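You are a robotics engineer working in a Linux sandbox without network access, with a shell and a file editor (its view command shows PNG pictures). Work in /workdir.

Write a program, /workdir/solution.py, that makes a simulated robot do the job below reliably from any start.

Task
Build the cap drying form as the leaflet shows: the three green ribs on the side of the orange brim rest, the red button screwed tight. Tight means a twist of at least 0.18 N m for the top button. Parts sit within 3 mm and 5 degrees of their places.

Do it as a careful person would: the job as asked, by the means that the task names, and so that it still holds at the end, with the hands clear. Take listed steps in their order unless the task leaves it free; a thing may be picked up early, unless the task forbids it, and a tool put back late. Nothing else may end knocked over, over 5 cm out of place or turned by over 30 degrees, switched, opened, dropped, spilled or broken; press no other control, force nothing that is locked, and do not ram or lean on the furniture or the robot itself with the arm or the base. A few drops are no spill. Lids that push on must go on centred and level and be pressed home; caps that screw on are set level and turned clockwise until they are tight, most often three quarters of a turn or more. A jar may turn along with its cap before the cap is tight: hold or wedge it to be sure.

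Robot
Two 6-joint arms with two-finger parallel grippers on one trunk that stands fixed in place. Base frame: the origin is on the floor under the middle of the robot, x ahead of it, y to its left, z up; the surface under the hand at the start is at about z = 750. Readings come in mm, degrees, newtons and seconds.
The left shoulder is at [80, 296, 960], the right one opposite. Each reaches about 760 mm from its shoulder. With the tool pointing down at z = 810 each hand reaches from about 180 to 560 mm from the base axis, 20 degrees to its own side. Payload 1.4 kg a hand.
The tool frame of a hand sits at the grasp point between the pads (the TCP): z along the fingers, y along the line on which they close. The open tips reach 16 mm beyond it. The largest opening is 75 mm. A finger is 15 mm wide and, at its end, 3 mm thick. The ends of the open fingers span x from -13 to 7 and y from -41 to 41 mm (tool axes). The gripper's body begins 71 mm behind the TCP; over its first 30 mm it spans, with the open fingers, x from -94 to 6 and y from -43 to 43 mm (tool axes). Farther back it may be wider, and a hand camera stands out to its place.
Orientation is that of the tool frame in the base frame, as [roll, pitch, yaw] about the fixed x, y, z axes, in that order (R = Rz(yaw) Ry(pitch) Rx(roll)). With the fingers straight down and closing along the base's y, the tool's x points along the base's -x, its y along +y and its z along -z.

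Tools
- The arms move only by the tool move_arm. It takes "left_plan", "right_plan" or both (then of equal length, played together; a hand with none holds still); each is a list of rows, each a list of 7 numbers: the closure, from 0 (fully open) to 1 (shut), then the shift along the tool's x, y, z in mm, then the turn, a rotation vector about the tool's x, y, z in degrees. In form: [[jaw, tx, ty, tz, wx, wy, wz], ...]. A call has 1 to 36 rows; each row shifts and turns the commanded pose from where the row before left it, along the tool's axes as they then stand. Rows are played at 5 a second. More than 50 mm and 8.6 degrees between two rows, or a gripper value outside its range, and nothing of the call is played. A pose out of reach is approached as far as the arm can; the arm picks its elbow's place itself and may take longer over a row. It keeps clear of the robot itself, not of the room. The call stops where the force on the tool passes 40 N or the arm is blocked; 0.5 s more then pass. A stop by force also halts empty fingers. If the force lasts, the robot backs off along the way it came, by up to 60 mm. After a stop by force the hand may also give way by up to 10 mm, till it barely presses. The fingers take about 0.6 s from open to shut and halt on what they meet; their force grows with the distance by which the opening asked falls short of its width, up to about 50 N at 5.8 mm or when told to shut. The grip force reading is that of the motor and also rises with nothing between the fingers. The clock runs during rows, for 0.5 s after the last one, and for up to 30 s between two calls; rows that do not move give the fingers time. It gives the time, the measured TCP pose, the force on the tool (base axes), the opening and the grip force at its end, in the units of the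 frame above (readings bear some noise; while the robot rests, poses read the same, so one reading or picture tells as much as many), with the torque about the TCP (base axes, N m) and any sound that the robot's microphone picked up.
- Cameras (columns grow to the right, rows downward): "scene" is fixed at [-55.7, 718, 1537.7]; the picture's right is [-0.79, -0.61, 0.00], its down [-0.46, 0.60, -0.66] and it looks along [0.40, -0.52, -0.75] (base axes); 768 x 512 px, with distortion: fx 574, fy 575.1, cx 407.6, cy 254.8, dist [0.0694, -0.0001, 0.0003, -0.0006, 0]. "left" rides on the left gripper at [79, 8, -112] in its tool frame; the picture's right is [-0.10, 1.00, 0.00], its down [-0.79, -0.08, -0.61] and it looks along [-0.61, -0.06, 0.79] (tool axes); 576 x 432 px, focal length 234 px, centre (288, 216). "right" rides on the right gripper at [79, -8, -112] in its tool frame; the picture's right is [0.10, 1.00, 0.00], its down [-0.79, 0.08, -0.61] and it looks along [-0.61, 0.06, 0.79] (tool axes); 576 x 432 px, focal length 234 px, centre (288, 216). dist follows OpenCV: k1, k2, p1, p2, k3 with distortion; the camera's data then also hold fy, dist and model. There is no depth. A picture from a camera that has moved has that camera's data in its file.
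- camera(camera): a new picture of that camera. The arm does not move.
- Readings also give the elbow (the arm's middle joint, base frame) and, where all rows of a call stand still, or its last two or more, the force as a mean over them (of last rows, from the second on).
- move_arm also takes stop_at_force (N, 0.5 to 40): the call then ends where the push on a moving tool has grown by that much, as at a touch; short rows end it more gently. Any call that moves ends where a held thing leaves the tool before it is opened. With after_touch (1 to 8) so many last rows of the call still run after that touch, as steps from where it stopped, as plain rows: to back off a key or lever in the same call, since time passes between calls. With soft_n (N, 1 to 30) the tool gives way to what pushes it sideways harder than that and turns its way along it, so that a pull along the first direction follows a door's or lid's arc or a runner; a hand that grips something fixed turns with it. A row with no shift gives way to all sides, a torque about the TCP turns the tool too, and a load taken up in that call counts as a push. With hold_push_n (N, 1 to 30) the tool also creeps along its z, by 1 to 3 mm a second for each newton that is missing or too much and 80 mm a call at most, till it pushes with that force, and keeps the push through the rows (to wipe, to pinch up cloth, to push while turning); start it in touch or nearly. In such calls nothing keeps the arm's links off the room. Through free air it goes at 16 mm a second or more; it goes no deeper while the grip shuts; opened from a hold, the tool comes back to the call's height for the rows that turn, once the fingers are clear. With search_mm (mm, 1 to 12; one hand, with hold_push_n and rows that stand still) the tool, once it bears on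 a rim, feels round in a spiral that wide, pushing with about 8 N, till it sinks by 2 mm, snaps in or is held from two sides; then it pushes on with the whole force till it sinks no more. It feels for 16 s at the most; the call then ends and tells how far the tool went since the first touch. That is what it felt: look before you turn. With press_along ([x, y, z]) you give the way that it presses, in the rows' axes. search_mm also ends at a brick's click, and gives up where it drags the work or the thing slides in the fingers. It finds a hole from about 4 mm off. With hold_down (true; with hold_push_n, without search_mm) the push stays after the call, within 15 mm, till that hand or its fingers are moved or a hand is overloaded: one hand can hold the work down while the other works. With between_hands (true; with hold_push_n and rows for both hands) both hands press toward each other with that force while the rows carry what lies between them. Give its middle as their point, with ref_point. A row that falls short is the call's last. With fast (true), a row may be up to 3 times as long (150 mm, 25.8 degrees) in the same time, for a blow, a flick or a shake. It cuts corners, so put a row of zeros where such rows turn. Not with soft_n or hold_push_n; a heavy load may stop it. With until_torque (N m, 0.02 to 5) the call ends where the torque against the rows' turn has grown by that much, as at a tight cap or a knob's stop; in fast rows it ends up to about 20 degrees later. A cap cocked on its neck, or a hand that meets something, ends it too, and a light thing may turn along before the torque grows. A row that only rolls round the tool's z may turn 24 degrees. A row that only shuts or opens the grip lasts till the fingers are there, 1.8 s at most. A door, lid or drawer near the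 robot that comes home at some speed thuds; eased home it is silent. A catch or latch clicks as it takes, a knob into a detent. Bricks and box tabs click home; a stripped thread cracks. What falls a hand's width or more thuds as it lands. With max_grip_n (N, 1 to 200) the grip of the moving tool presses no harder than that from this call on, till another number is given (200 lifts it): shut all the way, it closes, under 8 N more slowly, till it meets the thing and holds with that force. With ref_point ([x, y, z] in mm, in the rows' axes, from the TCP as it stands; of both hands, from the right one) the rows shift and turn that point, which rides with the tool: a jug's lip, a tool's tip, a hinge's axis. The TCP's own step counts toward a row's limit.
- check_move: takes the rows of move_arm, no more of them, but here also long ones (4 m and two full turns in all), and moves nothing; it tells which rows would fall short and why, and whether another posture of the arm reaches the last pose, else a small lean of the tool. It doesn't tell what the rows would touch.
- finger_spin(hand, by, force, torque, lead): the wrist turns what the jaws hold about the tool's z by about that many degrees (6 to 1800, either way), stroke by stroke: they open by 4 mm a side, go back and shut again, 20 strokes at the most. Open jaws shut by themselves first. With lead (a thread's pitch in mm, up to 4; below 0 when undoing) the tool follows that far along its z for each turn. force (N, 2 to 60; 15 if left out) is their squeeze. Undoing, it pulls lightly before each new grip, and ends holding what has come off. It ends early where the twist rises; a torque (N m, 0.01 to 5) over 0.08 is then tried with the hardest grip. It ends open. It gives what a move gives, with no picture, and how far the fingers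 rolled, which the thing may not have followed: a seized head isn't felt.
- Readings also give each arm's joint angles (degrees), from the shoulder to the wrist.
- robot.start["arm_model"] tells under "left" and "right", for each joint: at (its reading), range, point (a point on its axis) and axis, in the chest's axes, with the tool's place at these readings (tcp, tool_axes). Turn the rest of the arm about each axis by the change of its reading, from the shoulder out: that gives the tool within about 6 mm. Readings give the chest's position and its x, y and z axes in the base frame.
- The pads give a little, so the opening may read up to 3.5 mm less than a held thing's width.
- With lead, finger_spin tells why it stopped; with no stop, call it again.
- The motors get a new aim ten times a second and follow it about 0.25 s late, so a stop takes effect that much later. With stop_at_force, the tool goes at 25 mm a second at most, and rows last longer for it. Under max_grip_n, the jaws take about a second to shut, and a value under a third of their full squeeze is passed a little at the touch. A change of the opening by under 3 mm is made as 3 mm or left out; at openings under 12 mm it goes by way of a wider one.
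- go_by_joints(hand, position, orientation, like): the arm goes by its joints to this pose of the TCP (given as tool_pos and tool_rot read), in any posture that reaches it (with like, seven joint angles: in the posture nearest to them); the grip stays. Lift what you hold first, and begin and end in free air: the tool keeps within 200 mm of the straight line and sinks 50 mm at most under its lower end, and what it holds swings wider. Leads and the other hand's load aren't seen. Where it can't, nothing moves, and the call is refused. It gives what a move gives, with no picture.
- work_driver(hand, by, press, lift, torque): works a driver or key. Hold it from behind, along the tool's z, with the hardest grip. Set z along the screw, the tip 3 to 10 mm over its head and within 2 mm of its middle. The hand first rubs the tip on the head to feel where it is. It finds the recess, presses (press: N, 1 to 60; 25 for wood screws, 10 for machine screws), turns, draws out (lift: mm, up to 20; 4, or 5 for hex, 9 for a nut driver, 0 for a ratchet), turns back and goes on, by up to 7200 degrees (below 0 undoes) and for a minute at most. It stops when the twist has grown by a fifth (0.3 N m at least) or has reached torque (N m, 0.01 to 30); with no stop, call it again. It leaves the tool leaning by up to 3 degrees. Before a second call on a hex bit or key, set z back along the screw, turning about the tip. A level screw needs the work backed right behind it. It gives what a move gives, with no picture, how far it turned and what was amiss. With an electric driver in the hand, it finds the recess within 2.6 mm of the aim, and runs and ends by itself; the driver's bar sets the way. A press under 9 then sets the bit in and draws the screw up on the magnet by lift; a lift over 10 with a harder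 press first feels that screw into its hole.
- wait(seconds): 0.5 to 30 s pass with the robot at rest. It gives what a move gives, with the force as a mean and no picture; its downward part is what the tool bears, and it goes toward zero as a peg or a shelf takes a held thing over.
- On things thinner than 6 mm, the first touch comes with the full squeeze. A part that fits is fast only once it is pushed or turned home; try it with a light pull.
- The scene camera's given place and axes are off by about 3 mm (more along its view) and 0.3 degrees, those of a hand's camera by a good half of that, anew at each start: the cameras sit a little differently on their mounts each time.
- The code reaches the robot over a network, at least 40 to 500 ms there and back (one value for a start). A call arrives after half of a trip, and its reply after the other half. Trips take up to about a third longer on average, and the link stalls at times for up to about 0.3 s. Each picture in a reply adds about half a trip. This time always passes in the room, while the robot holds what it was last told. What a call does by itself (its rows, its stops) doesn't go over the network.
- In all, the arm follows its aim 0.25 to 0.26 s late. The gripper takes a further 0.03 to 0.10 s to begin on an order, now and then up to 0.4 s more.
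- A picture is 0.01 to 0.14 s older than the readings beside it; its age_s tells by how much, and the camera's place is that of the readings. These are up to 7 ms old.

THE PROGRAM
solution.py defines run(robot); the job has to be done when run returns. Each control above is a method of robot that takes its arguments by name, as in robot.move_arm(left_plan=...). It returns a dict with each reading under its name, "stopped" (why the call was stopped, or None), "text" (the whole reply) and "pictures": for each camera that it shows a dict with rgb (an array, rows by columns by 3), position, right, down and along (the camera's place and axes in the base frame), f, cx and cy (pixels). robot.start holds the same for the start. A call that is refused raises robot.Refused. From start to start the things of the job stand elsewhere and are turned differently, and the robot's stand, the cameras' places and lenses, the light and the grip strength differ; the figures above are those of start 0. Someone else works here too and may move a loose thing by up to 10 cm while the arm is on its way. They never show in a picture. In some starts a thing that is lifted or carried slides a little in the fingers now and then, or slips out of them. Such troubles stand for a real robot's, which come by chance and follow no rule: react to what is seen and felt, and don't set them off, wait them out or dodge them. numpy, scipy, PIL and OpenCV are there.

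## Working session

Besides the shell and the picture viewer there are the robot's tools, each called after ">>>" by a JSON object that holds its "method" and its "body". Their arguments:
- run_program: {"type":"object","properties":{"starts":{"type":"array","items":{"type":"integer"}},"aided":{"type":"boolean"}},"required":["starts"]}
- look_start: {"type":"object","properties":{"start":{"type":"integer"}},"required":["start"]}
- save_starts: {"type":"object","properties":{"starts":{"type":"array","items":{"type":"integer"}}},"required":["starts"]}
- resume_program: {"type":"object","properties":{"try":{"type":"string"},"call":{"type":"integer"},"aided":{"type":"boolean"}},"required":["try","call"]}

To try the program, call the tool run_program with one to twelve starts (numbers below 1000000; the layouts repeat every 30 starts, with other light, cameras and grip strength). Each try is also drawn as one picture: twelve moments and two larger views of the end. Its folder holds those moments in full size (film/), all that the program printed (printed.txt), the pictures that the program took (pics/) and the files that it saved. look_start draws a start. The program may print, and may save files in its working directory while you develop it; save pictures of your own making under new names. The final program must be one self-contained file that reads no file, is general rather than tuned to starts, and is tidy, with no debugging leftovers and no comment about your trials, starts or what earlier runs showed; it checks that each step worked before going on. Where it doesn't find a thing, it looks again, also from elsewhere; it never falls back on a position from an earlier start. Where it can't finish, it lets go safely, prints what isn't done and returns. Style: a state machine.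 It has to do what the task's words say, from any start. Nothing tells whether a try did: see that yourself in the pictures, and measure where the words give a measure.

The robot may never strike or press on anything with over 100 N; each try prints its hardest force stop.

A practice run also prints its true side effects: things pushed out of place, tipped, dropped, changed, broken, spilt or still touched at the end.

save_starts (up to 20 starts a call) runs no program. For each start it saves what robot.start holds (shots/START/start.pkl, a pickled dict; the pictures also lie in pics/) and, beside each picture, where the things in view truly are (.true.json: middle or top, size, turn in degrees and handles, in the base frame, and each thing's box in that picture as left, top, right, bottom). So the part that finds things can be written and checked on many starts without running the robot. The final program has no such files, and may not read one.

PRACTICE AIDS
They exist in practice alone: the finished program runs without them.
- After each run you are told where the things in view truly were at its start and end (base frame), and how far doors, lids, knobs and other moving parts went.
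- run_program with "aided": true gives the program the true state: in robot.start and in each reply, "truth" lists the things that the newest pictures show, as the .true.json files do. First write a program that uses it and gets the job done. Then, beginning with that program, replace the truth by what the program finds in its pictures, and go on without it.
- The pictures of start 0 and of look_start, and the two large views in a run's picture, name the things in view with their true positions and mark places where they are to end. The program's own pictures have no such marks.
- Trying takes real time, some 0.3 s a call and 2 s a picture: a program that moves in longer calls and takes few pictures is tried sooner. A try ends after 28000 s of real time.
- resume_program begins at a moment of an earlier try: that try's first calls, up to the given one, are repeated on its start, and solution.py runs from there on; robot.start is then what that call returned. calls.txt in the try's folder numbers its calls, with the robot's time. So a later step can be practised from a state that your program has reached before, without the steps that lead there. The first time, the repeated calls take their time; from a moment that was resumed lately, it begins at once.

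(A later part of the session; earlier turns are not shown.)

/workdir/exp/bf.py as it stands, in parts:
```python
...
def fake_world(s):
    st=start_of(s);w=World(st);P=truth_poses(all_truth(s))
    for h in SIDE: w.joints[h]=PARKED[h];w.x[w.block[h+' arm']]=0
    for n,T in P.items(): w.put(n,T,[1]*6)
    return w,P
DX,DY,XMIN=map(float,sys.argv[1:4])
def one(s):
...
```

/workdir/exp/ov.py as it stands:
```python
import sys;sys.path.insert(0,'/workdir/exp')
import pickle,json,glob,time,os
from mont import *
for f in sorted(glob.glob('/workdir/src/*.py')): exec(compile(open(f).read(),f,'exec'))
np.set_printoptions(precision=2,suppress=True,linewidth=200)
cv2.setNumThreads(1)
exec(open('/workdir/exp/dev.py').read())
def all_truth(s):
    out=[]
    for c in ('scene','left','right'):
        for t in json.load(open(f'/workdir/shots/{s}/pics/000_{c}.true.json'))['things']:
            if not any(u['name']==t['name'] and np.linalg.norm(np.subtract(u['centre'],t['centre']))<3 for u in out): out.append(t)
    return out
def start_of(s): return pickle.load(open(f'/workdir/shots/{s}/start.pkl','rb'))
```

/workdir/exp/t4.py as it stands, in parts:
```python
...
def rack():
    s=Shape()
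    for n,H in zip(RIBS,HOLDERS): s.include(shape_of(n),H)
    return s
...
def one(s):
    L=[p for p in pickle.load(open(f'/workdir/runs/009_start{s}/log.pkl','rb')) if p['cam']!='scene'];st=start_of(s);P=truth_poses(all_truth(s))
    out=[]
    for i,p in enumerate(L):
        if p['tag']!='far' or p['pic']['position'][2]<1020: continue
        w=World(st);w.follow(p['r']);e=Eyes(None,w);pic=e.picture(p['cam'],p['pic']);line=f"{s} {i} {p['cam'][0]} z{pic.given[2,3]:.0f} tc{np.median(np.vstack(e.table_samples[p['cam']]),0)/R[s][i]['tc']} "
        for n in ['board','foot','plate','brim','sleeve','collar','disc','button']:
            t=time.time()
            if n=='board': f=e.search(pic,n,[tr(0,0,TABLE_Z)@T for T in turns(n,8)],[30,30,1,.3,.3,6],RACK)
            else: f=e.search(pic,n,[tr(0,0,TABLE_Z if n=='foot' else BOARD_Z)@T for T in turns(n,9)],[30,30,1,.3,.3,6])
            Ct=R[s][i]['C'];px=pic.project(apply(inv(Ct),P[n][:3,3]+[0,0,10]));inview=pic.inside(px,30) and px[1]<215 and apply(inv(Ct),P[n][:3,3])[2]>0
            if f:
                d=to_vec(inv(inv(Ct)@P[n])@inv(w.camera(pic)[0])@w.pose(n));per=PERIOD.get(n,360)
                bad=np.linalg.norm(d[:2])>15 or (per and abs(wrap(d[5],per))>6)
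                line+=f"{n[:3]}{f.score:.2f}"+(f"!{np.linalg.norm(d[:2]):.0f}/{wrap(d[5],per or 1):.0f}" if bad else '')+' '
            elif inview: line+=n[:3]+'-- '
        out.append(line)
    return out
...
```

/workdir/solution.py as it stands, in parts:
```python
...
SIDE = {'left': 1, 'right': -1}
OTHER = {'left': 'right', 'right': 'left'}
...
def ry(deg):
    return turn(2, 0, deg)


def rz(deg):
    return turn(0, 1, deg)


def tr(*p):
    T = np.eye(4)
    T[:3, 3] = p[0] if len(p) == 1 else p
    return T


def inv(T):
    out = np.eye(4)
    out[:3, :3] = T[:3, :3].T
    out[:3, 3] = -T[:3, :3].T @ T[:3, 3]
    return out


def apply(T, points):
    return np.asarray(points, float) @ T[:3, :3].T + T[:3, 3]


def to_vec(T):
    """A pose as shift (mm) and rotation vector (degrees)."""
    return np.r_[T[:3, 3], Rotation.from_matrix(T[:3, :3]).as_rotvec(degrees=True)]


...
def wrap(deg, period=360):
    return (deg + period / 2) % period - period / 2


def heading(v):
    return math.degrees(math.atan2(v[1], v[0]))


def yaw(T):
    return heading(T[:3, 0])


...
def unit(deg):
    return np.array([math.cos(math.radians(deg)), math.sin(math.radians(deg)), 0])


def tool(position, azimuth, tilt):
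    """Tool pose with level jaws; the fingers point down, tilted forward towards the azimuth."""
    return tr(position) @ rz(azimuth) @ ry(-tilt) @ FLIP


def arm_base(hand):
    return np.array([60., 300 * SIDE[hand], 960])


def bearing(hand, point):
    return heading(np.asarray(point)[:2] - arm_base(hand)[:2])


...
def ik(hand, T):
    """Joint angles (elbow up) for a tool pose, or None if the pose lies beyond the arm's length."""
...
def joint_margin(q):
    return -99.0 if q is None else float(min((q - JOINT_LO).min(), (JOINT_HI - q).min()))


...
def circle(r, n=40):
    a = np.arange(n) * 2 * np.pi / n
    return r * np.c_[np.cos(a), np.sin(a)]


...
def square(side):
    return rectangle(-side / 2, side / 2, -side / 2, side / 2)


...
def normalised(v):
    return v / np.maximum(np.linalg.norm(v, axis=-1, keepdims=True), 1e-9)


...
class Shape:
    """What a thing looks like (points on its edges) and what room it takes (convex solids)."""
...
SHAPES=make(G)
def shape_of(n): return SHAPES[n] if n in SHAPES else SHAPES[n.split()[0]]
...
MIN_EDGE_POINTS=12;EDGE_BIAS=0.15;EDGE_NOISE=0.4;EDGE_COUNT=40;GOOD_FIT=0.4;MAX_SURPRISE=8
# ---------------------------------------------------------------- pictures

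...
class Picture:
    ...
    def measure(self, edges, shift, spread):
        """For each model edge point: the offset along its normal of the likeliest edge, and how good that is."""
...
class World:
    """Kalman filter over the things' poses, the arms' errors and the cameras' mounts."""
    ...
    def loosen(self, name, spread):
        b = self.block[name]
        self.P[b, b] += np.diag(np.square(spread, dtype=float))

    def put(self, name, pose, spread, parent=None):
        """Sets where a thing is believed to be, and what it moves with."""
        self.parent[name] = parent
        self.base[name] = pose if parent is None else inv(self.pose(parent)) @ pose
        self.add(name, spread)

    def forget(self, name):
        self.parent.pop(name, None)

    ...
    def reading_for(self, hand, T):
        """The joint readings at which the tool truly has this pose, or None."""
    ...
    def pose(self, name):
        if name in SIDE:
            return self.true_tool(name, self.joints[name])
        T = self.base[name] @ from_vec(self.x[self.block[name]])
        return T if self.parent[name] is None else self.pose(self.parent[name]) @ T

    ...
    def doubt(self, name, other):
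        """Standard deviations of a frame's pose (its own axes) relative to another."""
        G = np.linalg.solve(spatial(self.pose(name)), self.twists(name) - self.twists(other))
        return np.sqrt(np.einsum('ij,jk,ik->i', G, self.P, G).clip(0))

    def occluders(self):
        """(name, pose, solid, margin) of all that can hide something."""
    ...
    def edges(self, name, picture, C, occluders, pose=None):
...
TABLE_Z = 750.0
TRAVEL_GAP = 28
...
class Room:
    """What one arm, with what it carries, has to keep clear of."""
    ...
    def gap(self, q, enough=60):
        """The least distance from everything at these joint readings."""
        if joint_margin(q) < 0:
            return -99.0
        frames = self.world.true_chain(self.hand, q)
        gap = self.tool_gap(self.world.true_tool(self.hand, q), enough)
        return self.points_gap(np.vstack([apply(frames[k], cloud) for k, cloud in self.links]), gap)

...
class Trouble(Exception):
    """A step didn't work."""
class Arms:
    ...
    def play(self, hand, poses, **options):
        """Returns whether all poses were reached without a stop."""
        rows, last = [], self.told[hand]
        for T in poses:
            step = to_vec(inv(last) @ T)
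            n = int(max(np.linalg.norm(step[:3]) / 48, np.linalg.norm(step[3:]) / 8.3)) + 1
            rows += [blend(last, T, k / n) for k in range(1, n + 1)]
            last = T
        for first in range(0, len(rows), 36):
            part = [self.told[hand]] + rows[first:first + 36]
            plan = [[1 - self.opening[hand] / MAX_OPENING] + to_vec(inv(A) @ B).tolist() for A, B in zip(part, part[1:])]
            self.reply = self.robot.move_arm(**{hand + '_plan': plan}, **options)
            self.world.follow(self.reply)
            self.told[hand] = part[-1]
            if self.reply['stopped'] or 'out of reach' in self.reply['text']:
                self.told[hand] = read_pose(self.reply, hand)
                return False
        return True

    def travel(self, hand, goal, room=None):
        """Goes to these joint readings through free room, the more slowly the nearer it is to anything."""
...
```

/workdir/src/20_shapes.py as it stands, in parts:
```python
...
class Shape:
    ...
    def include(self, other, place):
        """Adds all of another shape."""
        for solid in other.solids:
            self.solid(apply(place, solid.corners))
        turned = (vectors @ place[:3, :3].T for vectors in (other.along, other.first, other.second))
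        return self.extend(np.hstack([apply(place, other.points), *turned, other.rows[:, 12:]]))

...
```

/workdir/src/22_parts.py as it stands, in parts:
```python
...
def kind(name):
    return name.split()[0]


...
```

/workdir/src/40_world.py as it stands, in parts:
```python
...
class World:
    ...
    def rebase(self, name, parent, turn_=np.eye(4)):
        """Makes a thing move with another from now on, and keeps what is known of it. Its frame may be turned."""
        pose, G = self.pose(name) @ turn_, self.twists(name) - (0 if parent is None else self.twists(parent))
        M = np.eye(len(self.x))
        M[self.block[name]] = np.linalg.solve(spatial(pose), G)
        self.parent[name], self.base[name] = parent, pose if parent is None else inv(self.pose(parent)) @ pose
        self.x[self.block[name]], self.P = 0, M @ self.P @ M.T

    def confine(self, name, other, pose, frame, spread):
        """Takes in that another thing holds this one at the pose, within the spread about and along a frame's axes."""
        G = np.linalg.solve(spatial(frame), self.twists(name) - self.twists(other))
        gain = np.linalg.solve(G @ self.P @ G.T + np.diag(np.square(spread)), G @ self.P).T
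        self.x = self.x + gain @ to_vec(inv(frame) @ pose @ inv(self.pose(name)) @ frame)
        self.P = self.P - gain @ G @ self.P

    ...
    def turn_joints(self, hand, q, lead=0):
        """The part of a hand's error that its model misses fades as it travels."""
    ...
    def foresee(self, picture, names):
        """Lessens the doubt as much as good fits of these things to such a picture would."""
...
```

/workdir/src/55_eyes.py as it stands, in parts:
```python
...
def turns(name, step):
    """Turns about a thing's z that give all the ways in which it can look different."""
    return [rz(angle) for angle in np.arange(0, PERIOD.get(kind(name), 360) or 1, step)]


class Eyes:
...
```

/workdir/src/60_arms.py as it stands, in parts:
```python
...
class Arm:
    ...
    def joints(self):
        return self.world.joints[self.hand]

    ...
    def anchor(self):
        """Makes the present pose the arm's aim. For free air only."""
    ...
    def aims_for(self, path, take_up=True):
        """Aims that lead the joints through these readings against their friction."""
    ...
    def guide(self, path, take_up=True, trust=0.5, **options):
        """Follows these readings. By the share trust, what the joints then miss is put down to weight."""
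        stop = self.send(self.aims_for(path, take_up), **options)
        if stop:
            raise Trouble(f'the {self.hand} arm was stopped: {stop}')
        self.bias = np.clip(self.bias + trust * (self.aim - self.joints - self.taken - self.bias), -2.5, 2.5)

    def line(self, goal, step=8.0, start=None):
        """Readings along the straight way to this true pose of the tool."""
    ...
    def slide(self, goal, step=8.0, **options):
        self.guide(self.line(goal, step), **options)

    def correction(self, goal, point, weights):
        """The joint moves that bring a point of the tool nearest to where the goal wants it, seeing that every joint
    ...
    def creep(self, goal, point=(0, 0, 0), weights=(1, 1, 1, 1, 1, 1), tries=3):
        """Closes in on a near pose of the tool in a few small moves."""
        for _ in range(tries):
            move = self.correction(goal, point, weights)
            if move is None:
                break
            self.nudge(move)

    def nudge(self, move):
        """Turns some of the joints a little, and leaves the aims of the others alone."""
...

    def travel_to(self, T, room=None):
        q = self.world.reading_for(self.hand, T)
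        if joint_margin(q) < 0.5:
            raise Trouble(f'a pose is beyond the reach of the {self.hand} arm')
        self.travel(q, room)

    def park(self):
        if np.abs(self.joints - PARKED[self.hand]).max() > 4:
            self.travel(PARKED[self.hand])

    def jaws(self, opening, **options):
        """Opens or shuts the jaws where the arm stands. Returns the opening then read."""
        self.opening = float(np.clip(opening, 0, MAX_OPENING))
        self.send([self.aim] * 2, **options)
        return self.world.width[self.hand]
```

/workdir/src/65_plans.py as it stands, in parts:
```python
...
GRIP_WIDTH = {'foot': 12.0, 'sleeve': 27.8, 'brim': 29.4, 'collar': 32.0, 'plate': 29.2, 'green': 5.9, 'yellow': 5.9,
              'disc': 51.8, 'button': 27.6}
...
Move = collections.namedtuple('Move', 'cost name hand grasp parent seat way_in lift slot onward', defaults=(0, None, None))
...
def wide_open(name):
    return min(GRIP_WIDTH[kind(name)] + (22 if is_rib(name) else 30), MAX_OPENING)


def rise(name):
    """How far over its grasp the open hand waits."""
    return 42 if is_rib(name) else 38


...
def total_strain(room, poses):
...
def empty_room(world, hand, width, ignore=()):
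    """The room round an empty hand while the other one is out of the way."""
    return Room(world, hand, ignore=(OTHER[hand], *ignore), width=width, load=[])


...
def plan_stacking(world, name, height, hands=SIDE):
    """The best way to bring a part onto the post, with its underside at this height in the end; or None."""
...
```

```bash
cd /workdir; cat > src/67_views.py <<'E'

# ---------------------------------------------------------------- choosing viewpoints

CAMERA_DIP = 52.4


def viewing(world, hand, point, azimuth, depression, distance, off_axis):
    """The tool pose from which the hand's camera sees a point, so far off its axis away from the fingers."""
    T = tool([0, 0, 0], azimuth, CAMERA_DIP - depression + off_axis)
    eye = np.asarray(point) - apply(rz(azimuth) @ ry(depression), [distance, 0, 0])
    return tr(eye - apply(T, world.mount[hand][:3, 3])) @ T


def viewpoints(room, point, distances, depressions, turns_, off_axes):
    """Joint readings in free room from which the hand's camera faces the point."""
    world, hand = room.world, room.hand
    for distance, depression, turn_, off_axis in itertools.product(distances, depressions, turns_, off_axes):
        T = viewing(world, hand, point, bearing(hand, point) + turn_, depression, distance, off_axis)
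        if T[0, 3] > 200 and (T @ world.mount[hand])[0, 3] > 170 and joint_margin(ik(hand, T)) > 0:
            q = world.reading_for(hand, T)
            if joint_margin(q) > 4 and q[2] > 32 and room.gap(q, TRAVEL_GAP) >= TRAVEL_GAP:
                yield q


def best_viewpoints(world, lens, point, names, doubt):
    """Viewpoints for the camera that took the picture lens, in the order of how little doubt they would leave."""
    rated = []
    for q in viewpoints(Room(world, lens.name), point, (190, 250, 330), (0, 15, 35, 55), range(-60, 61, 20), (18, 30)):
        twin = world.twin()
        twin.turn_joints(lens.name, q)
        twin.foresee(lens, names)
        rated.append((doubt(twin) * (1 + np.abs(q - world.joints[lens.name]).max() / 600), q))
    return [q for _, q in sorted(rated, key=lambda entry: entry[0])]
E
cat > src/70_job.py <<'E'

# ---------------------------------------------------------------- the job

RACK = functools.reduce(lambda rack, rib: rack.include(shape_of(rib[0]), rib[1]), zip(RIBS, HOLDERS), Shape())
LOOSE = ['board', 'foot', 'plate', 'brim', 'sleeve', 'disc', 'collar', 'button']
STATIONS = [('right', 450, -60), ('right', 520, 80), ('left', 470, 200), ('left', 450, 420), ('left', 560, 330),
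            ('left', 400, 60), ('right', 600, -100), ('right', 380, -200), ('left', 380, 540), ('left', 620, 120)]
SURE_FIT = 0.72
FREE = 99.0


class Job:
    """The state machine. Each state is a method that returns the next one."""

    def __init__(self, robot):
        self.robot, self.world = robot, World(robot.start)
        self.eyes = Eyes(robot, self.world)
        self.arms = {hand: Arm(robot, self.world, hand) for hand in SIDE}
        self.lenses = {hand: Picture(hand, robot.start['pictures'][hand]) for hand in SIDE}
        self.move, self.slots = None, {}

    def run(self, state):
        while state:
            state = state()

    # ------------------------------------------------------------ finding the things

    def begin(self):
        for arm in self.arms.values():
            arm.send([arm.joints - [0, 12, 0, 0, 0, 0]])
            arm.anchor()
        for arm in self.arms.values():
            arm.park()
        return self.survey

    def survey(self):
        world, sightings = self.world, collections.Counter()
        for hand, x, y in STATIONS:
            arm = self.arms[hand]
            self.arms[OTHER[hand]].park()
            q = next(viewpoints(Room(world, hand), [x, y, TABLE_Z], (380, 420, 460, 500), (62, 52, 72), (0,), (27,)), None)
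            if q is None:
                continue
            arm.travel(q)
            picture = self.eyes.picture(hand)
            for name, fit in self.eyes.update(picture, [name for name in LOOSE if name in world.parent]).items():
                if fit and fit.score >= GOOD_FIT:
                    sightings[name] += 1
            for name in LOOSE:
                if name not in world.parent:
                    height = TABLE_Z if name in ('board', 'foot') else BOARD_Z
                    spread = [30, 30, 0.5, 0.2, 0.2, 6 if PERIOD.get(name, 360) else 0.01]
                    fit = self.eyes.search(picture, name, [tr(0, 0, height) @ T for T in turns(name, 8)], spread,
                                           RACK if name == 'board' else None)
                    if fit and fit.score < SURE_FIT:
                        world.forget(name)
            if all(sightings[name] for name in LOOSE):
                break
        else:
            raise Trouble('not found: ' + ', '.join(name for name in LOOSE if not sightings[name]))
        world.shape['board'] = SHAPES['board']
        for name, holder in zip(RIBS, HOLDERS):
            world.put(name, world.pose('board') @ holder, [0.6, 0.3, 0.2, 0.5, 0.3, 0.5], 'board')
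        return self.place_foot

    def look(self, hand, *names):
        """Takes a picture with a hand's camera. Returns the fits of the named things."""
        return self.eyes.look(hand, names)

    def observe(self, hand, point, names, doubt):
        """Brings a free hand's camera to where it tells most about these things."""
        for q in best_viewpoints(self.world, self.lenses[hand], point, names, doubt)[:4]:
            try:
                return self.arms[hand].travel(q)
            except Trouble:
                continue

    def withdraw(self, arm, distance=45):
        """Takes an open hand away from what it held, the way that leaves it most room."""
        room, T = Room(self.world, arm.hand), arm.pose
        ways = [normalised(np.array([0, 0, up]) - back * T[:3, 2]) for up, back in ((1, 0), (1, 1), (0, 1), (-0.4, 1))]

        def roominess(way):
            readings = [self.world.reading_for(arm.hand, tr(way * distance * share) @ T) for share in (0.25, 0.5, 1)]
            return sum(-99 if joint_margin(q) < 1 else room.gap(q, 20) for q in readings)

        arm.slide(tr(max(ways, key=roominess) * distance) @ T, step=12)

    # ------------------------------------------------------------ the foot

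    def read_post(self, picture):
        """Finds out how the square post is turned."""
        world, fits = self.world, []
        for angle in range(0, 90, 10):
            twin = world.twin()
            twin.rebase('foot', None, rz(angle))
            twin.loosen('foot', [0, 0, 0, 0, 0, 6])
            fit = twin.fit(picture, 'foot')
            fits.append((fit.score - 0.005 * fit.surprise ** 2 if fit else 0, angle))
        world.rebase('foot', None, rz(max(fits)[1]))
        world.loosen('foot', [0, 0, 0, 0, 0, 6])
        self.eyes.update(picture, ['foot'])
        return fits

    def place_foot(self):
        world = self.world
        hand, grasp, goal = plan_drag(world)
        arm = self.arms[hand]
        self.arms[OTHER[hand]].park()
        arm.jaws(55)
        arm.travel_to(world.pose('foot') @ grasp @ tr(0, 0, -60))
        self.read_post(self.eyes.picture(hand))
        hand, grasp, goal = plan_drag(world, [hand], square=True)
        arm.travel_to(world.pose('foot') @ grasp @ tr(0, 0, -50))
        for back in (25, 0):
            self.look(hand, 'foot')
            arm.slide(world.pose('foot') @ grasp @ tr(0, 0, -back))
        self.look(hand, 'foot')
        arm.creep(world.pose('foot') @ grasp, tries=1)
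        width = arm.jaws(0, max_grip_n=200)
        if not 9 < width < 18:
            raise Trouble('the post is not in the jaws')
        pull = tr(0, 0, FOOT_PULL)
        start, end = arm.pose, goal @ grasp
        arm.send(arm.aims_for(arm.line(pull @ start) + arm.line(pull @ end, 10, pull @ start)
                              + arm.line(end, 10, pull @ end), False))
        arm.send([arm.joints + arm.bias])
        held = arm.pose @ inv(grasp)
        T = tr(*apply(arm.pose, inv(grasp)[:3, :3] @ [0, 0, grasp[2, 3]] + inv(grasp)[:3, 3])[:2], TABLE_Z) @ rz(
            heading(held[:3, 1]) - 90)
        world.put('foot', T, [10, 10, 0.3, 0.1, 0.1, 5])
        world.confine('foot', hand, T, T @ tr(0, 0, grasp[2, 3]) @ rz(yaw(grasp)), [4, 0.5, FREE, FREE, FREE, 0.5])
        self.look(hand, 'foot')
        arm.jaws(45)
        self.withdraw(arm, 55)
        self.look(hand, 'foot')
        return self.plan

    # ------------------------------------------------------------ one part after the other

    def seated(self, name):
        return self.world.holder(name) == 'foot'

    def plan(self):
        world = self.world
        for name in ('sleeve', 'brim', 'collar', 'plate'):
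            if not self.seated(name):
                self.move = plan_stacking(world, name, SEAT_HEIGHT[name])
                break
        else:
            return None
        if self.move is None:
            raise Trouble(f'no way to bring the {name} to its place')
        return self.pick

    def pick(self):
        world, move = self.world, self.move
        arm, name = self.arms[move.hand], move.name
        self.arms[OTHER[move.hand]].park()
        arm.jaws(wide_open(name))
        arm.travel_to(tr(0, 0, rise(name)) @ world.pose(name) @ move.grasp)
        world.loosen(name, [1.5, 1.5, 0, 0, 0, 1.0 if PERIOD.get(kind(name), 360) else 0])
        for height in (rise(name) / 2, 0):
            fit = self.look(move.hand, name)[name]
            if not fit or fit.score < GOOD_FIT:
                raise Trouble(f'the {name} is not where it was')
            arm.slide(tr(0, 0, height) @ world.pose(name) @ move.grasp)
        self.look(move.hand, name)
        arm.creep(world.pose(name) @ move.grasp, weights=(0.7, 0.7, 0.7, 1, 1, 1), tries=1)
        self.look(move.hand, name)
        width = arm.jaws(0)
        if abs(width + 1 - GRIP_WIDTH[kind(name)]) > 3:
            raise Trouble(f'the {name} is not in the jaws')
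        world.rebase(name, move.hand)
        world.loosen(name, [0.4, 2, 0.4, 3, 1, 3], arm.pose)
        world.confine(name, move.hand, arm.pose @ inv(move.grasp), arm.pose, [FREE, 0.15, FREE, 0.3, FREE, 0.3])
        arm.slide(tr(0, 0, 30) @ arm.pose)
        return self.carry

    def target(self, offset):
        """The tool pose that brings the held part to this offset from its seat."""
        world, move = self.world, self.move
        return world.pose(move.parent) @ move.seat @ offset @ inv(world.pose(move.name)) @ world.pose(move.hand)

    def carry(self):
        world, move = self.world, self.move
        arm = self.arms[move.hand]
        arm.travel_to(self.target(move.way_in))
        world.loosen(move.name, [0.7, 0, 0.7, 0, 1.5, 0], arm.pose)
        self.look(move.hand, move.parent, move.name)
        return self.align

    def misfit(self, world):
        """The doubt, in millimetres, about where the held part's opening is relative to its place."""
        move = self.move
        cover = world.doubt(move.name, move.parent, world.pose(move.name))
        return math.sqrt(np.diag(cover) @ np.square([1, 1, 0.3, 0.3, 0.3, 0.2 if PERIOD.get(kind(move.name), 360) else 0]))

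    def hover(self, height, cameras, rounds):
        world, move = self.world, self.move
        arm = self.arms[move.hand]
        arm.slide(self.target(tr(0, 0, height)))
        for k in range(rounds + 1):
            for camera in cameras:
                self.look(camera, move.name, move.parent)
            step = arm.correction(self.target(tr(0, 0, height)), apply(inv(arm.pose), world.pose(move.name)[:3, 3]),
                                  (1, 1, 0.3, 0.8, 0.8, 0.5))
            if step is None or k == rounds:
                break
            arm.nudge(step)

    def align(self):
        world, move = self.world, self.move
        other = OTHER[move.hand]
        self.observe(other, apply(world.pose('foot'), [0, 0, SHOULDER]), [move.name, move.parent], self.misfit)
        self.look(other, move.parent, move.name)
        self.hover(STUD_TOP + 6 - move.seat[2, 3], [move.hand, other], 1)
        self.hover(SHOULDER + 4 - move.seat[2, 3], [move.hand, other], 3)
        return self.insert

    def height(self):
        """How far the held part is over its seat."""
        world, move = self.world, self.move
        return (inv(world.pose(move.parent) @ move.seat) @ world.pose(move.name))[2, 3]

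    def insert(self):
        world, move = self.world, self.move
        arm, gate = self.arms[move.hand], SHOULDER - move.seat[2, 3]
        arm.slide(tr(0, 0, gate - 8 - self.height()) @ arm.pose, step=4, trust=0)
        goal = self.target(tr(0, 0, gate - 8))
        for radius in (0.7, 1.4, 2.2, 3.0, 4.0):
            if self.height() < gate - 4:
                break
            arm.guide([world.reading_for(move.hand, tr(radius * unit(angle)) @ goal) for angle in range(0, 720, 60)],
                      take_up=False, trust=0)
        if self.height() > gate - 4:
            raise Trouble(f'the {move.name} does not go on')
        return self.lower

    def lower(self):
        move = self.move
        arm = self.arms[move.hand]
        self.arms[OTHER[move.hand]].park()
        for _ in range(8):
            if self.height() < move.lift + 3:
                break
            arm.slide(self.target(tr(0, 0, max(self.height() - 25, move.lift))), trust=0)
        return self.release

    def release(self):
        world, move = self.world, self.move
        arm = self.arms[move.hand]
        arm.jaws(GRIP_WIDTH[kind(move.name)] + 16)
        world.put(move.name, world.pose(move.parent) @ move.seat, [0.5, 0.5, 0.7, 0.5, 0.5, 1], move.parent)
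        self.withdraw(arm)
        self.look(move.hand, move.parent, move.name)
        return self.plan


def run(robot):
    job = Job(robot)
    job.run(job.begin)
E
cat >> src/65_plans.py <<'E'

FOOT_PULL = 42.0


def work_spot(world):
    """Where the foot should stand: between the boards, and so near that the hands reach all round the form."""
    spot = apply(world.pose('board'), [-235, -125, 0])
    spot[0] = max(spot[0], 300, arm_base('left')[0] + math.sqrt(max(320 ** 2 - (spot[1] - arm_base('left')[1]) ** 2, 0)))
    return np.r_[spot[:2], TABLE_Z]


def plan_drag(world, hands=SIDE, square=False):
    """(hand, tool pose in the foot's frame, the foot's pose in the end) for drawing the foot to the work spot by its
    post. With square, the jaws go onto the post's faces as they are believed to be turned."""
    foot, spot, options = world.pose('foot'), work_spot(world), []
    for hand in hands:
        room = empty_room(world, hand, 45, ['foot'])
        ahead = bearing(hand, foot[:3, 3]) - yaw(foot)
        azimuths = range(0, 360, 90) if square else [ahead + turn_ for turn_ in (-20, 0, 20)]
        for azimuth, tilt in itertools.product(azimuths, (35, 45, 55)):
            grasp = rz(azimuth) @ tool([-2, 0, STUD_TOP - 48 / unit(tilt)[0]], 0, tilt)
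            cost = total_strain(room, [(foot @ grasp, 15), (foot @ grasp @ tr(0, 0, -60), 15)])
            for turn_ in range(0, 360, 90) if cost < math.inf else []:
                goal = tr(spot) @ rz(bearing('left', spot) + turn_)
                more = total_strain(room, [(tr(0, 0, FOOT_PULL) @ T @ grasp, 15) for T in (foot, goal)] + [(goal @ grasp, 15)])
                options.append((cost + more + abs(wrap(yaw(goal) - yaw(foot))) / 20 + (hand == 'right'), hand, grasp, goal))
    best = min(options, key=lambda option: option[0], default=(math.inf,))
    if best[0] == math.inf:
        raise Trouble('the post is out of reach')
    return best[1:]
E
cat > exp/tail.py <<'E'

# ======================= development tail
import os, pickle, sys, time, traceback
np.set_printoptions(precision=2, suppress=True, linewidth=200)
cv2.setNumThreads(1)
class Proxy:
    def __init__(s, robot, n=0): s._r, s.n, s.clock, s.start, s.Refused, s.truth = robot, n, 0, robot.start, robot.Refused, None
    def __getattr__(s, k):
        f = getattr(s._r, k)
        def g(**a):
            try: r = f(**a)
            except s.Refused as e: log('REFUSED', k, e); raise
            s.n += 1; s.clock = r.get('clock', s.clock); s.truth = r.get('truth', s.truth)
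            t = r['text']
            if k not in ('camera', 'move_arm') or r.get('stopped') or any(w in t for w in ('sound', 'heard', 'thud', 'click', 'crack', 'reach')) or 'search_mm' in a or 'until_torque' in a:
                log('  TEXT', k, r.get('stopped'), ' | '.join(l for l in t.split('\n') if not l.startswith(('left_', 'right_', 'chest', 'clock')))[:400])
            return r
        return g
LOG = open('log.txt', 'w'); R = None; J = None
def log(*a): print(f'{R.n:4d} {R.clock:5.0f}', *a, file=LOG, flush=True)
def rel():
    m, w = J.move, J.world
    if m is None or w.parent.get(m.name) not in SIDE: return ''
    return f" rel{to_vec(inv(w.pose(m.parent) @ m.seat) @ w.pose(m.name))}"
def who():
    f, out = sys._getframe(2), []
    while f and len(out) < 3:
        if f.f_code.co_name not in ('guide', 'g', 'send', 'run', 'travel_to', 'look', '<lambda>'): out.append(f.f_code.co_name)
        f = f.f_back
    return '<'.join(out)
_send = Arm.send
def send(s, aims, **o):
    r = _send(s, aims, **o)
    log(f"{s.hand[0]} {who()} n{len(aims)} tcp{s.pose[:3, 3].round(0)} lag{s.aim - s.joints - s.bias} F{np.array(s.reply[s.hand + '_force'])} w{s.world.width[s.hand]}" + rel(), r or '')
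    return r
Arm.send = send
def overlay(w, pic, names):
    raw = pic.raw; im = np.clip(255 * (raw / np.percentile(raw, 99.5)) ** 0.75, 0, 255).astype(np.uint8); f = 2
    im = cv2.resize(im, None, fx=f, fy=f, interpolation=cv2.INTER_CUBIC); C = w.camera(pic)[0]; oc = w.occluders()
    for n in names:
        if n not in w.parent: continue
        e = w.edges(w.shape[n], w.pose(n), pic, C, oc)
        if len(e.index) == 0: continue
        off, q = pic.measure(e, np.zeros(2), 1.0)
        for p, o, qq in zip(e.pixel, off, q):
            cv2.circle(im, tuple(np.int32(((p + .5) * f - .5) * 8)), 7, (0, 255, 0) if abs(o) < .8 and qq > .2 else (255, 0, 0), -1, cv2.LINE_AA, 3)
    os.makedirs('ov', exist_ok=True); cv2.imwrite(f'ov/{R.n:04d}.jpg', im[:, :, ::-1], [cv2.IMWRITE_JPEG_QUALITY, 88])
def wdump(w):
    d = {k: v for k, v in vars(w).items() if k != 'shape'}
    d['shape'] = {n: next((k for k, v in SHAPES.items() if v is sh), 'RACK') for n, sh in w.shape.items()}
    return d
_update = Eyes.update
def update(s, pic, names):
    os.makedirs('w', exist_ok=True)
    pickle.dump(dict(world=wdump(s.world), names=list(names), cam=pic.name, raw=cv2.imencode('.png', np.uint8(pic.raw))[1], given=pic.given, focal=pic.focal, centre=pic.centre, dist=pic.dist,
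                     table=np.median(np.vstack(s.table_samples[pic.name] + [np.full((1, 3), 90.)]), 0), truth=R.truth), open(f'w/{R.n:04d}.pkl', 'wb'))
    fits = _update(s, pic, names); overlay(s.world, pic, names)
    log(f"see {pic.name[0]} {who()}", ' '.join(f"{n}:{f.score:.2f}/{f.surprise:.1f}/{f.count}" if f else n + ':-' for n, f in fits.items()) + rel(), f"doubt {J.misfit(s.world):.2f}" if rel() else '')
    return fits
Eyes.update = update
_search = Eyes.search
def search(s, pic, name, *a, **k):
    f = _search(s, pic, name, *a, **k)
    if f: log('  found', name, f'{f.score:.2f}', s.world.pose(name)[:3, 3].round(0), round(yaw(s.world.pose(name)))); overlay(s.world, pic, list(s.world.parent))
    return f
Eyes.search = search
SKIP = ('robot', 'world', 'eyes', 'arms', 'lenses')
def plain(v): return ('Move', tuple(v)) if isinstance(v, Move) else v
def dump(job, state):
    os.makedirs('st', exist_ok=True)
    pickle.dump(dict(world=wdump(job.world), state=state, table=dict(job.eyes.table_samples), job={k: plain(v) for k, v in vars(job).items() if k not in SKIP},
                     arms={h: {k: v for k, v in vars(a).items() if k not in ('robot', 'world', 'reply')} for h, a in job.arms.items()},
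                     lenses={h: {k: v for k, v in vars(p).items() if k != 'raw'} for h, p in job.lenses.items()}, reply={k: v for k, v in job.arms['left'].reply.items() if k != 'pictures'}), open(f'st/{R.n:04d}.pkl', 'wb'))
def wload(d):
    w = World.__new__(World); vars(w).update(d); w.shape = {n: RACK if k == 'RACK' else SHAPES[k] for n, k in d['shape'].items()}; return w
def restore(robot, d):
    job = Job.__new__(Job); job.robot = robot; job.world = wload(d['world']); job.eyes = Eyes(robot, job.world); job.eyes.table_samples.update(d['table'])
    job.arms = {h: Arm(robot, job.world, h) for h in SIDE}; job.lenses = {}
    for h in SIDE:
        vars(job.arms[h]).update(d['arms'][h]); job.arms[h].reply = d['reply']; p = job.lenses[h] = Picture.__new__(Picture); vars(p).update(d['lenses'][h])
    for k, v in JOB_DEFAULTS().items(): setattr(job, k, v)
    for k, v in d['job'].items(): setattr(job, k, Move(*v[1]) if isinstance(v, tuple) and v[:1] == ('Move',) else v)
    return job
def JOB_DEFAULTS(): return {}
def watch(job, name):
    f = getattr(job, name)
    def g():
        dump(job, name); m = job.move
        log('=== STATE', name, '' if m is None else f"{m.name} {m.hand} tilt{math.degrees(math.acos(-m.grasp[2, 2])):.0f} lift{m.lift:.0f} slot{m.slot} cost{m.cost:.1f}", f'cpu{time.process_time():.0f}')
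        if STOP(job, name): raise SystemExit
        try: return f()
        except Trouble as e: log('TROUBLE', e); print(R.n, name, 'trouble:', e); raise
    g.__name__ = name; setattr(job, name, g)
STATES = 'begin survey place_foot plan pick carry align insert lower release verify tighten finish recover set_down inspect give_up'.split()
RESUME = None; FIRST = None
def STOP(job, name): return False
def run(robot):
    global R, J
    R = Proxy(robot, int(RESUME[-8:-4]) if RESUME else 0)
    if RESUME: d = pickle.loads(RESUME_DATA); J = restore(R, d)
    else: J = Job(R)
    for n in STATES:
        if hasattr(J, n): watch(J, n)
    try: J.run(getattr(J, FIRST or (d['state'] if RESUME else 'begin')))
    except SystemExit: print('stopped by dev')
    except Exception as e:
        log(traceback.format_exc()); print('EXC', repr(e)[:200])
    log('END'); print('end at call', R.n, 'clock', R.clock, f'cpu {time.process_time():.0f}')
E
cat > build.sh <<'E'
#!/bin/bash
# build.sh final | dev [extra.py] [resume state file]
cd /workdir
cat src/*.py > solution.py
if [ "$1" != final ]; then
  cat exp/tail.py >> solution.py
  [ -n "$2" ] && [ "$2" != - ] && cat $2 >> solution.py
  [ -n "$3" ] && python3 -c "
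import sys,base64,zlib
print('import base64,zlib\nRESUME=%r\nRESUME_DATA=zlib.decompress(base64.b64decode(%r))'%(sys.argv[1],base64.b64encode(zlib.compress(open(sys.argv[1],'rb').read()))))" $3 >> solution.py
fi
python3 -c "compile(open('solution.py').read(),'s','exec')" && wc -l solution.py
E
chmod +x build.sh; ./build.sh dev
cat > exp/t8.py <<'E'
exec(open('/workdir/exp/bf.py').read().split('DX,DY')[0])
for s in range(30):
    w,P=fake_world(s);t=time.time()
    try:
        h,g,goal=plan_drag(w);h2,g2,goal=plan_drag(w,[h],True)
        print(s,h,P['foot'][:2,3],goal[:2,3].round(),round(math.degrees(math.acos(-g2[2,2]))),round(wrap(yaw(goal)-yaw(P['foot']))),f'{time.time()-t:.1f}',end=' | ')
    except Trouble as e: print(s,e,end=' | ')
E
export OMP_NUM_THREADS=1 OPENBLAS_NUM_THREADS=1; python3 exp/t8.py
```

```text
1889 solution.py
0 left [432. 265.] [378. 269.] 35 -21 0.2 | 1 left [480.  56.] [335.  65.] 35 33 0.2 | 2 left [475.  77.] [410.  81.] 45 -33 0.2 | 3 left [328. 127.] [321. 115.] 35 26 0.2 | 4 left [464. 122.] [335. 115.] 35 9 0.2 | 5 left [529. 275.] [380. 289.] 35 -28 0.2 | 6 left [521.  74.] [300.  65.] 45 -44 0.2 | 7 left [479.  74.] [335.  65.] 45 -21 0.2 | 8 left [430. 216.] [369. 216.] 35 -9 0.2 | 9 left [594.  67.] [385.  65.] 55 -27 0.1 | 10 left [509. 208.] [369. 215.] 35 18 0.2 | 11 left [422. 173.] [349. 162.] 35 9 0.2 | 12 left [373. 254.] [379. 269.] 35 -6 0.2 | 13 left [531. 240.] [378. 263.] 45 -9 0.1 | 14 left [475. 121.] [321. 115.] 35 -36 0.2 | 15 left [441. 209.] [369. 215.] 35 37 0.2 | 16 left [559.  81.] [335.  65.] 45 -29 0.2 | 17 left [555. 190.] [369. 215.] 45 -22 0.2 | 18 left [475. 261.] [378. 266.] 35 -28 0.2 | 19 left [481. 114.] [329. 126.] 45 -20 0.2 | 20 left [481.  71.] [350.  75.] 35 40 0.2 | 21 left [412.  66.] [335.  65.]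 35 -11 0.2 | 22 left [384. 123.] [321. 115.] 35 -15 0.2 | 23 left [436. 249.] [379. 277.] 35 -14 0.2 | 24 left [453.  52.] [335.  65.] 35 32 0.2 | 25 left [470. 126.] [344. 123.] 35 -41 0.2 | 26 left [410. 229.] [370. 221.] 35 3 0.2 | 27 left [460. 142.] [321. 115.] 35 -47 0.2 | 28 left [366.  97.] [321. 115.] 35 33 0.2 | 29 left [393. 116.] [321. 115.] 35 -25 0.2 | 
```

>>> {"method": "run_program", "body": {"starts": [0,1,5,13], "aided": true}}

```text
start 0: the program ran to its end; ended at 0 s after 0 calls; force stops 0; side effects: none; picture: runs/010_start0/film.png
truly, at the start (base frame, mm): form foot middle [432.0, 265.0, 864.0], turned 105.0 degrees; long sleeve middle [529.0, 4.0, 783.0], turned -164.0 degrees; brim rest middle [319.0, 512.0, 775.0], turned 179.0 degrees; short collar middle [564.0, 65.0, 766.0], turned -89.0 degrees; band plate middle [488.0, 508.0, 776.0], turned -91.0 degrees; crown disc middle [476.0, 112.0, 763.0], turned -1.0 degrees; green rib middle [279.0, 85.0, 811.0], turned -89.0 degrees; green rib middle [324.0, 86.0, 811.0], turned -89.0 degrees; green rib middle [369.0, 86.0, 811.0], turned -89.0 degrees; yellow rib middle [414.0, 87.0, 811.0], turned -89.0 degrees; yellow rib middle [281.0, -15.0, 811.0], turned -89.0 degrees; yellow rib middle [326.0, -14.0, 811.0], turned -89.0 degrees; yellow rib middle [371.0, -14.0, 811.0], turned -89.0 degrees; yellow rib middle [416.0, -13.0, 811.0], turned -89.0 degrees; top button middle [471.0, -49.0, 767.0], turned 110.0 degrees; rib board middle [422.0, 36.0, 760.0], turned -89.0 degrees
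truly, at the end (base frame, mm): form foot middle [432.0, 265.0, 864.0], turned 105.0 degrees; long sleeve middle [529.0, 4.0, 783.0], turned -164.0 degrees; brim rest middle [319.0, 512.0, 775.0], turned 179.0 degrees; short collar middle [564.0, 65.0, 766.0], turned -89.0 degrees; band plate middle [488.0, 508.0, 776.0], turned -91.0 degrees; crown disc middle [476.0, 112.0, 763.0], turned -1.0 degrees; green rib middle [279.0, 85.0, 811.0], turned -89.0 degrees; green rib middle [324.0, 86.0, 811.0], turned -89.0 degrees; green rib middle [369.0, 86.0, 811.0], turned -89.0 degrees; yellow rib middle [414.0, 87.0, 811.0], turned -89.0 degrees; yellow rib middle [281.0, -15.0, 811.0], turned -89.0 degrees; yellow rib middle [326.0, -14.0, 811.0], turned -89.0 degrees; yellow rib middle [371.0, -14.0, 811.0], turned -89.0 degrees; yellow rib middle [416.0, -13.0, 811.0], turned -89.0 degrees; top button middle [471.0, -49.0, 767.0], turned 110.0 degrees; rib board middle [422.0, 36.0, 760.0], turned -89.0 degrees
EXC AttributeError("Can't get local object 'watch.<locals>.g'")
end at call 0 clock 0 cpu 1

start 1: the program ran to its end; ended at 0 s after 0 calls; force stops 0; side effects: none; picture: runs/010_start1/film.png
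truly, at the start (base frame, mm): form foot middle [480.0, 56.0, 864.0], turned 16.0 degrees; long sleeve middle [592.0, -176.0, 783.0], turned 48.0 degrees; brim rest middle [335.0, 284.0, 775.0], turned -178.0 degrees; short collar middle [542.0, -251.0, 766.0], turned -96.0 degrees; band plate middle [504.0, 288.0, 776.0], turned -88.0 degrees; crown disc middle [501.0, -87.0, 763.0], turned 16.0 degrees; green rib middle [318.0, -119.0, 811.0], turned -90.0 degrees; green rib middle [363.0, -119.0, 811.0], turned -90.0 degrees; green rib middle [408.0, -119.0, 811.0], turned -90.0 degrees; yellow rib middle [453.0, -119.0, 811.0], turned -90.0 degrees; yellow rib middle [318.0, -219.0, 811.0], turned -90.0 degrees; yellow rib middle [363.0, -219.0, 811.0], turned -90.0 degrees; yellow rib middle [408.0, -219.0, 811.0], turned -90.0 degrees; yellow rib middle [453.0, -219.0, 811.0], turned -90.0 degrees; top button middle [603.0, -252.0, 767.0], turned -90.0 degrees; rib board middle [460.0, -170.0, 760.0], turned -90.0 degrees
truly, at the end (base frame, mm): form foot middle [480.0, 56.0, 864.0], turned 16.0 degrees; long sleeve middle [592.0, -176.0, 783.0], turned 48.0 degrees; brim rest middle [335.0, 284.0, 775.0], turned -178.0 degrees; short collar middle [542.0, -251.0, 766.0], turned -96.0 degrees; band plate middle [504.0, 288.0, 776.0], turned -88.0 degrees; crown disc middle [501.0, -87.0, 763.0], turned 16.0 degrees; green rib middle [318.0, -119.0, 811.0], turned -90.0 degrees; green rib middle [363.0, -119.0, 811.0], turned -90.0 degrees; green rib middle [408.0, -119.0, 811.0], turned -90.0 degrees; yellow rib middle [453.0, -119.0, 811.0], turned -90.0 degrees; yellow rib middle [318.0, -219.0, 811.0], turned -90.0 degrees; yellow rib middle [363.0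, -219.0, 811.0], turned -90.0 degrees; yellow rib middle [408.0, -219.0, 811.0], turned -90.0 degrees; yellow rib middle [453.0, -219.0, 811.0], turned -90.0 degrees; top button middle [603.0, -252.0, 767.0], turned -90.0 degrees; rib board middle [460.0, -170.0, 760.0], turned -90.0 degrees
EXC AttributeError("Can't get local object 'watch.<locals>.g'")
end at call 0 clock 0 cpu 1

start 5: the program ran to its end; ended at 0 s after 0 calls; force stops 0; side effects: none; picture: runs/010_start5/film.png
truly, at the start (base frame, mm): form foot middle [529.0, 275.0, 864.0], turned 116.0 degrees; long sleeve middle [527.0, 36.0, 783.0], turned -134.0 degrees; brim rest middle [335.0, 483.0, 775.0], turned 11.0 degrees; short collar middle [608.0, 93.0, 766.0], turned -68.0 degrees; band plate middle [505.0, 502.0, 776.0], turned -88.0 degrees; crown disc middle [540.0, 105.0, 763.0], turned 57.0 degrees; green rib middle [344.0, 105.0, 811.0], turned -93.0 degrees; green rib middle [389.0, 103.0, 811.0], turned -93.0 degrees; green rib middle [434.0, 100.0, 811.0], turned -93.0 degrees; yellow rib middle [479.0, 97.0, 811.0], turned -93.0 degrees; yellow rib middle [339.0, 5.0, 811.0], turned -93.0 degrees; yellow rib middle [383.0, 3.0, 811.0], turned -93.0 degrees; yellow rib middle [428.0, 0.0, 811.0], turned -93.0 degrees; yellow rib middle [473.0, -2.0, 811.0], turned -93.0 degrees; top button middle [577.0, -28.0, 767.0], turned 175.0 degrees; plate board middle [436.0, 500.0, 754.0], turned -88.0 degrees
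truly, at the end (base frame, mm): form foot middle [529.0, 275.0, 864.0], turned 116.0 degrees; long sleeve middle [527.0, 36.0, 783.0], turned -134.0 degrees; brim rest middle [335.0, 483.0, 775.0], turned 11.0 degrees; short collar middle [608.0, 93.0, 766.0], turned -68.0 degrees; band plate middle [505.0, 502.0, 776.0], turned -88.0 degrees; crown disc middle [540.0, 105.0, 763.0], turned 57.0 degrees; green rib middle [344.0, 105.0, 811.0], turned -93.0 degrees; green rib middle [389.0, 103.0, 811.0], turned -93.0 degrees; green rib middle [434.0, 100.0, 811.0], turned -93.0 degrees; yellow rib middle [479.0, 97.0, 811.0], turned -93.0 degrees; yellow rib middle [339.0, 5.0, 811.0], turned -93.0 degrees; yellow rib middle [383.0, 3.0, 811.0], turned -93.0 degrees; yellow rib middle [428.0, 0.0, 811.0], turned -93.0 degrees; yellow rib middle [473.0, -2.0, 811.0], turned -93.0 degrees; top button middle [577.0, -28.0, 767.0], turned 175.0 degrees; plate board middle [436.0, 500.0, 754.0], turned -88.0 degrees
EXC AttributeError("Can't get local object 'watch.<locals>.g'")
end at call 0 clock 0 cpu 1

start 13: the program ran to its end; ended at 0 s after 0 calls; force stops 0; side effects: none; picture: runs/010_start13/film.png
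truly, at the start (base frame, mm): form foot middle [531.0, 240.0, 864.0], turned -178.0 degrees; long sleeve middle [513.0, 68.0, 783.0], turned -116.0 degrees; brim rest middle [334.0, 514.0, 775.0], turned 179.0 degrees; short collar middle [601.0, 49.0, 766.0], turned -91.0 degrees; band plate middle [519.0, 515.0, 776.0], turned -83.0 degrees; crown disc middle [563.0, -4.0, 763.0], turned -91.0 degrees; green rib middle [317.0, 78.0, 811.0], turned -91.0 degrees; green rib middle [362.0, 77.0, 811.0], turned -91.0 degrees; green rib middle [407.0, 77.0, 811.0], turned -91.0 degrees; yellow rib middle [452.0, 76.0, 811.0], turned -91.0 degrees; yellow rib middle [316.0, -22.0, 811.0], turned -91.0 degrees; yellow rib middle [361.0, -23.0, 811.0], turned -91.0 degrees; yellow rib middle [406.0, -23.0, 811.0], turned -91.0 degrees; yellow rib middle [451.0, -24.0, 811.0], turned -91.0 degrees; top button middle [493.0, -8.0, 767.0], turned -107.0 degrees; lint roller middle [565.0, -408.0, 776.0], turned 82.0 degrees
truly, at the end (base frame, mm): form foot middle [531.0, 240.0, 864.0], turned -178.0 degrees; long sleeve middle [513.0, 68.0, 783.0], turned -116.0 degrees; brim rest middle [334.0, 514.0, 775.0], turned 179.0 degrees; short collar middle [601.0, 49.0, 766.0], turned -91.0 degrees; band plate middle [519.0, 515.0, 776.0], turned -83.0 degrees; crown disc middle [563.0, -4.0, 763.0], turned -91.0 degrees; green rib middle [317.0, 78.0, 811.0], turned -91.0 degrees; green rib middle [362.0, 77.0, 811.0], turned -91.0 degrees; green rib middle [407.0, 77.0, 811.0], turned -91.0 degrees; yellow rib middle [452.0, 76.0, 811.0], turned -91.0 degrees; yellow rib middle [316.0, -22.0, 811.0], turned -91.0 degrees; yellow rib middle [361.0, -23.0, 811.0],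 turned -91.0 degrees; yellow rib middle [406.0, -23.0, 811.0], turned -91.0 degrees; yellow rib middle [451.0, -24.0, 811.0], turned -91.0 degrees; top button middle [493.0, -8.0, 767.0], turned -107.0 degrees; lint roller middle [565.0, -408.0, 776.0], turned 82.0 degrees
EXC AttributeError("Can't get local object 'watch.<locals>.g'")
end at call 0 clock 0 cpu 1
```

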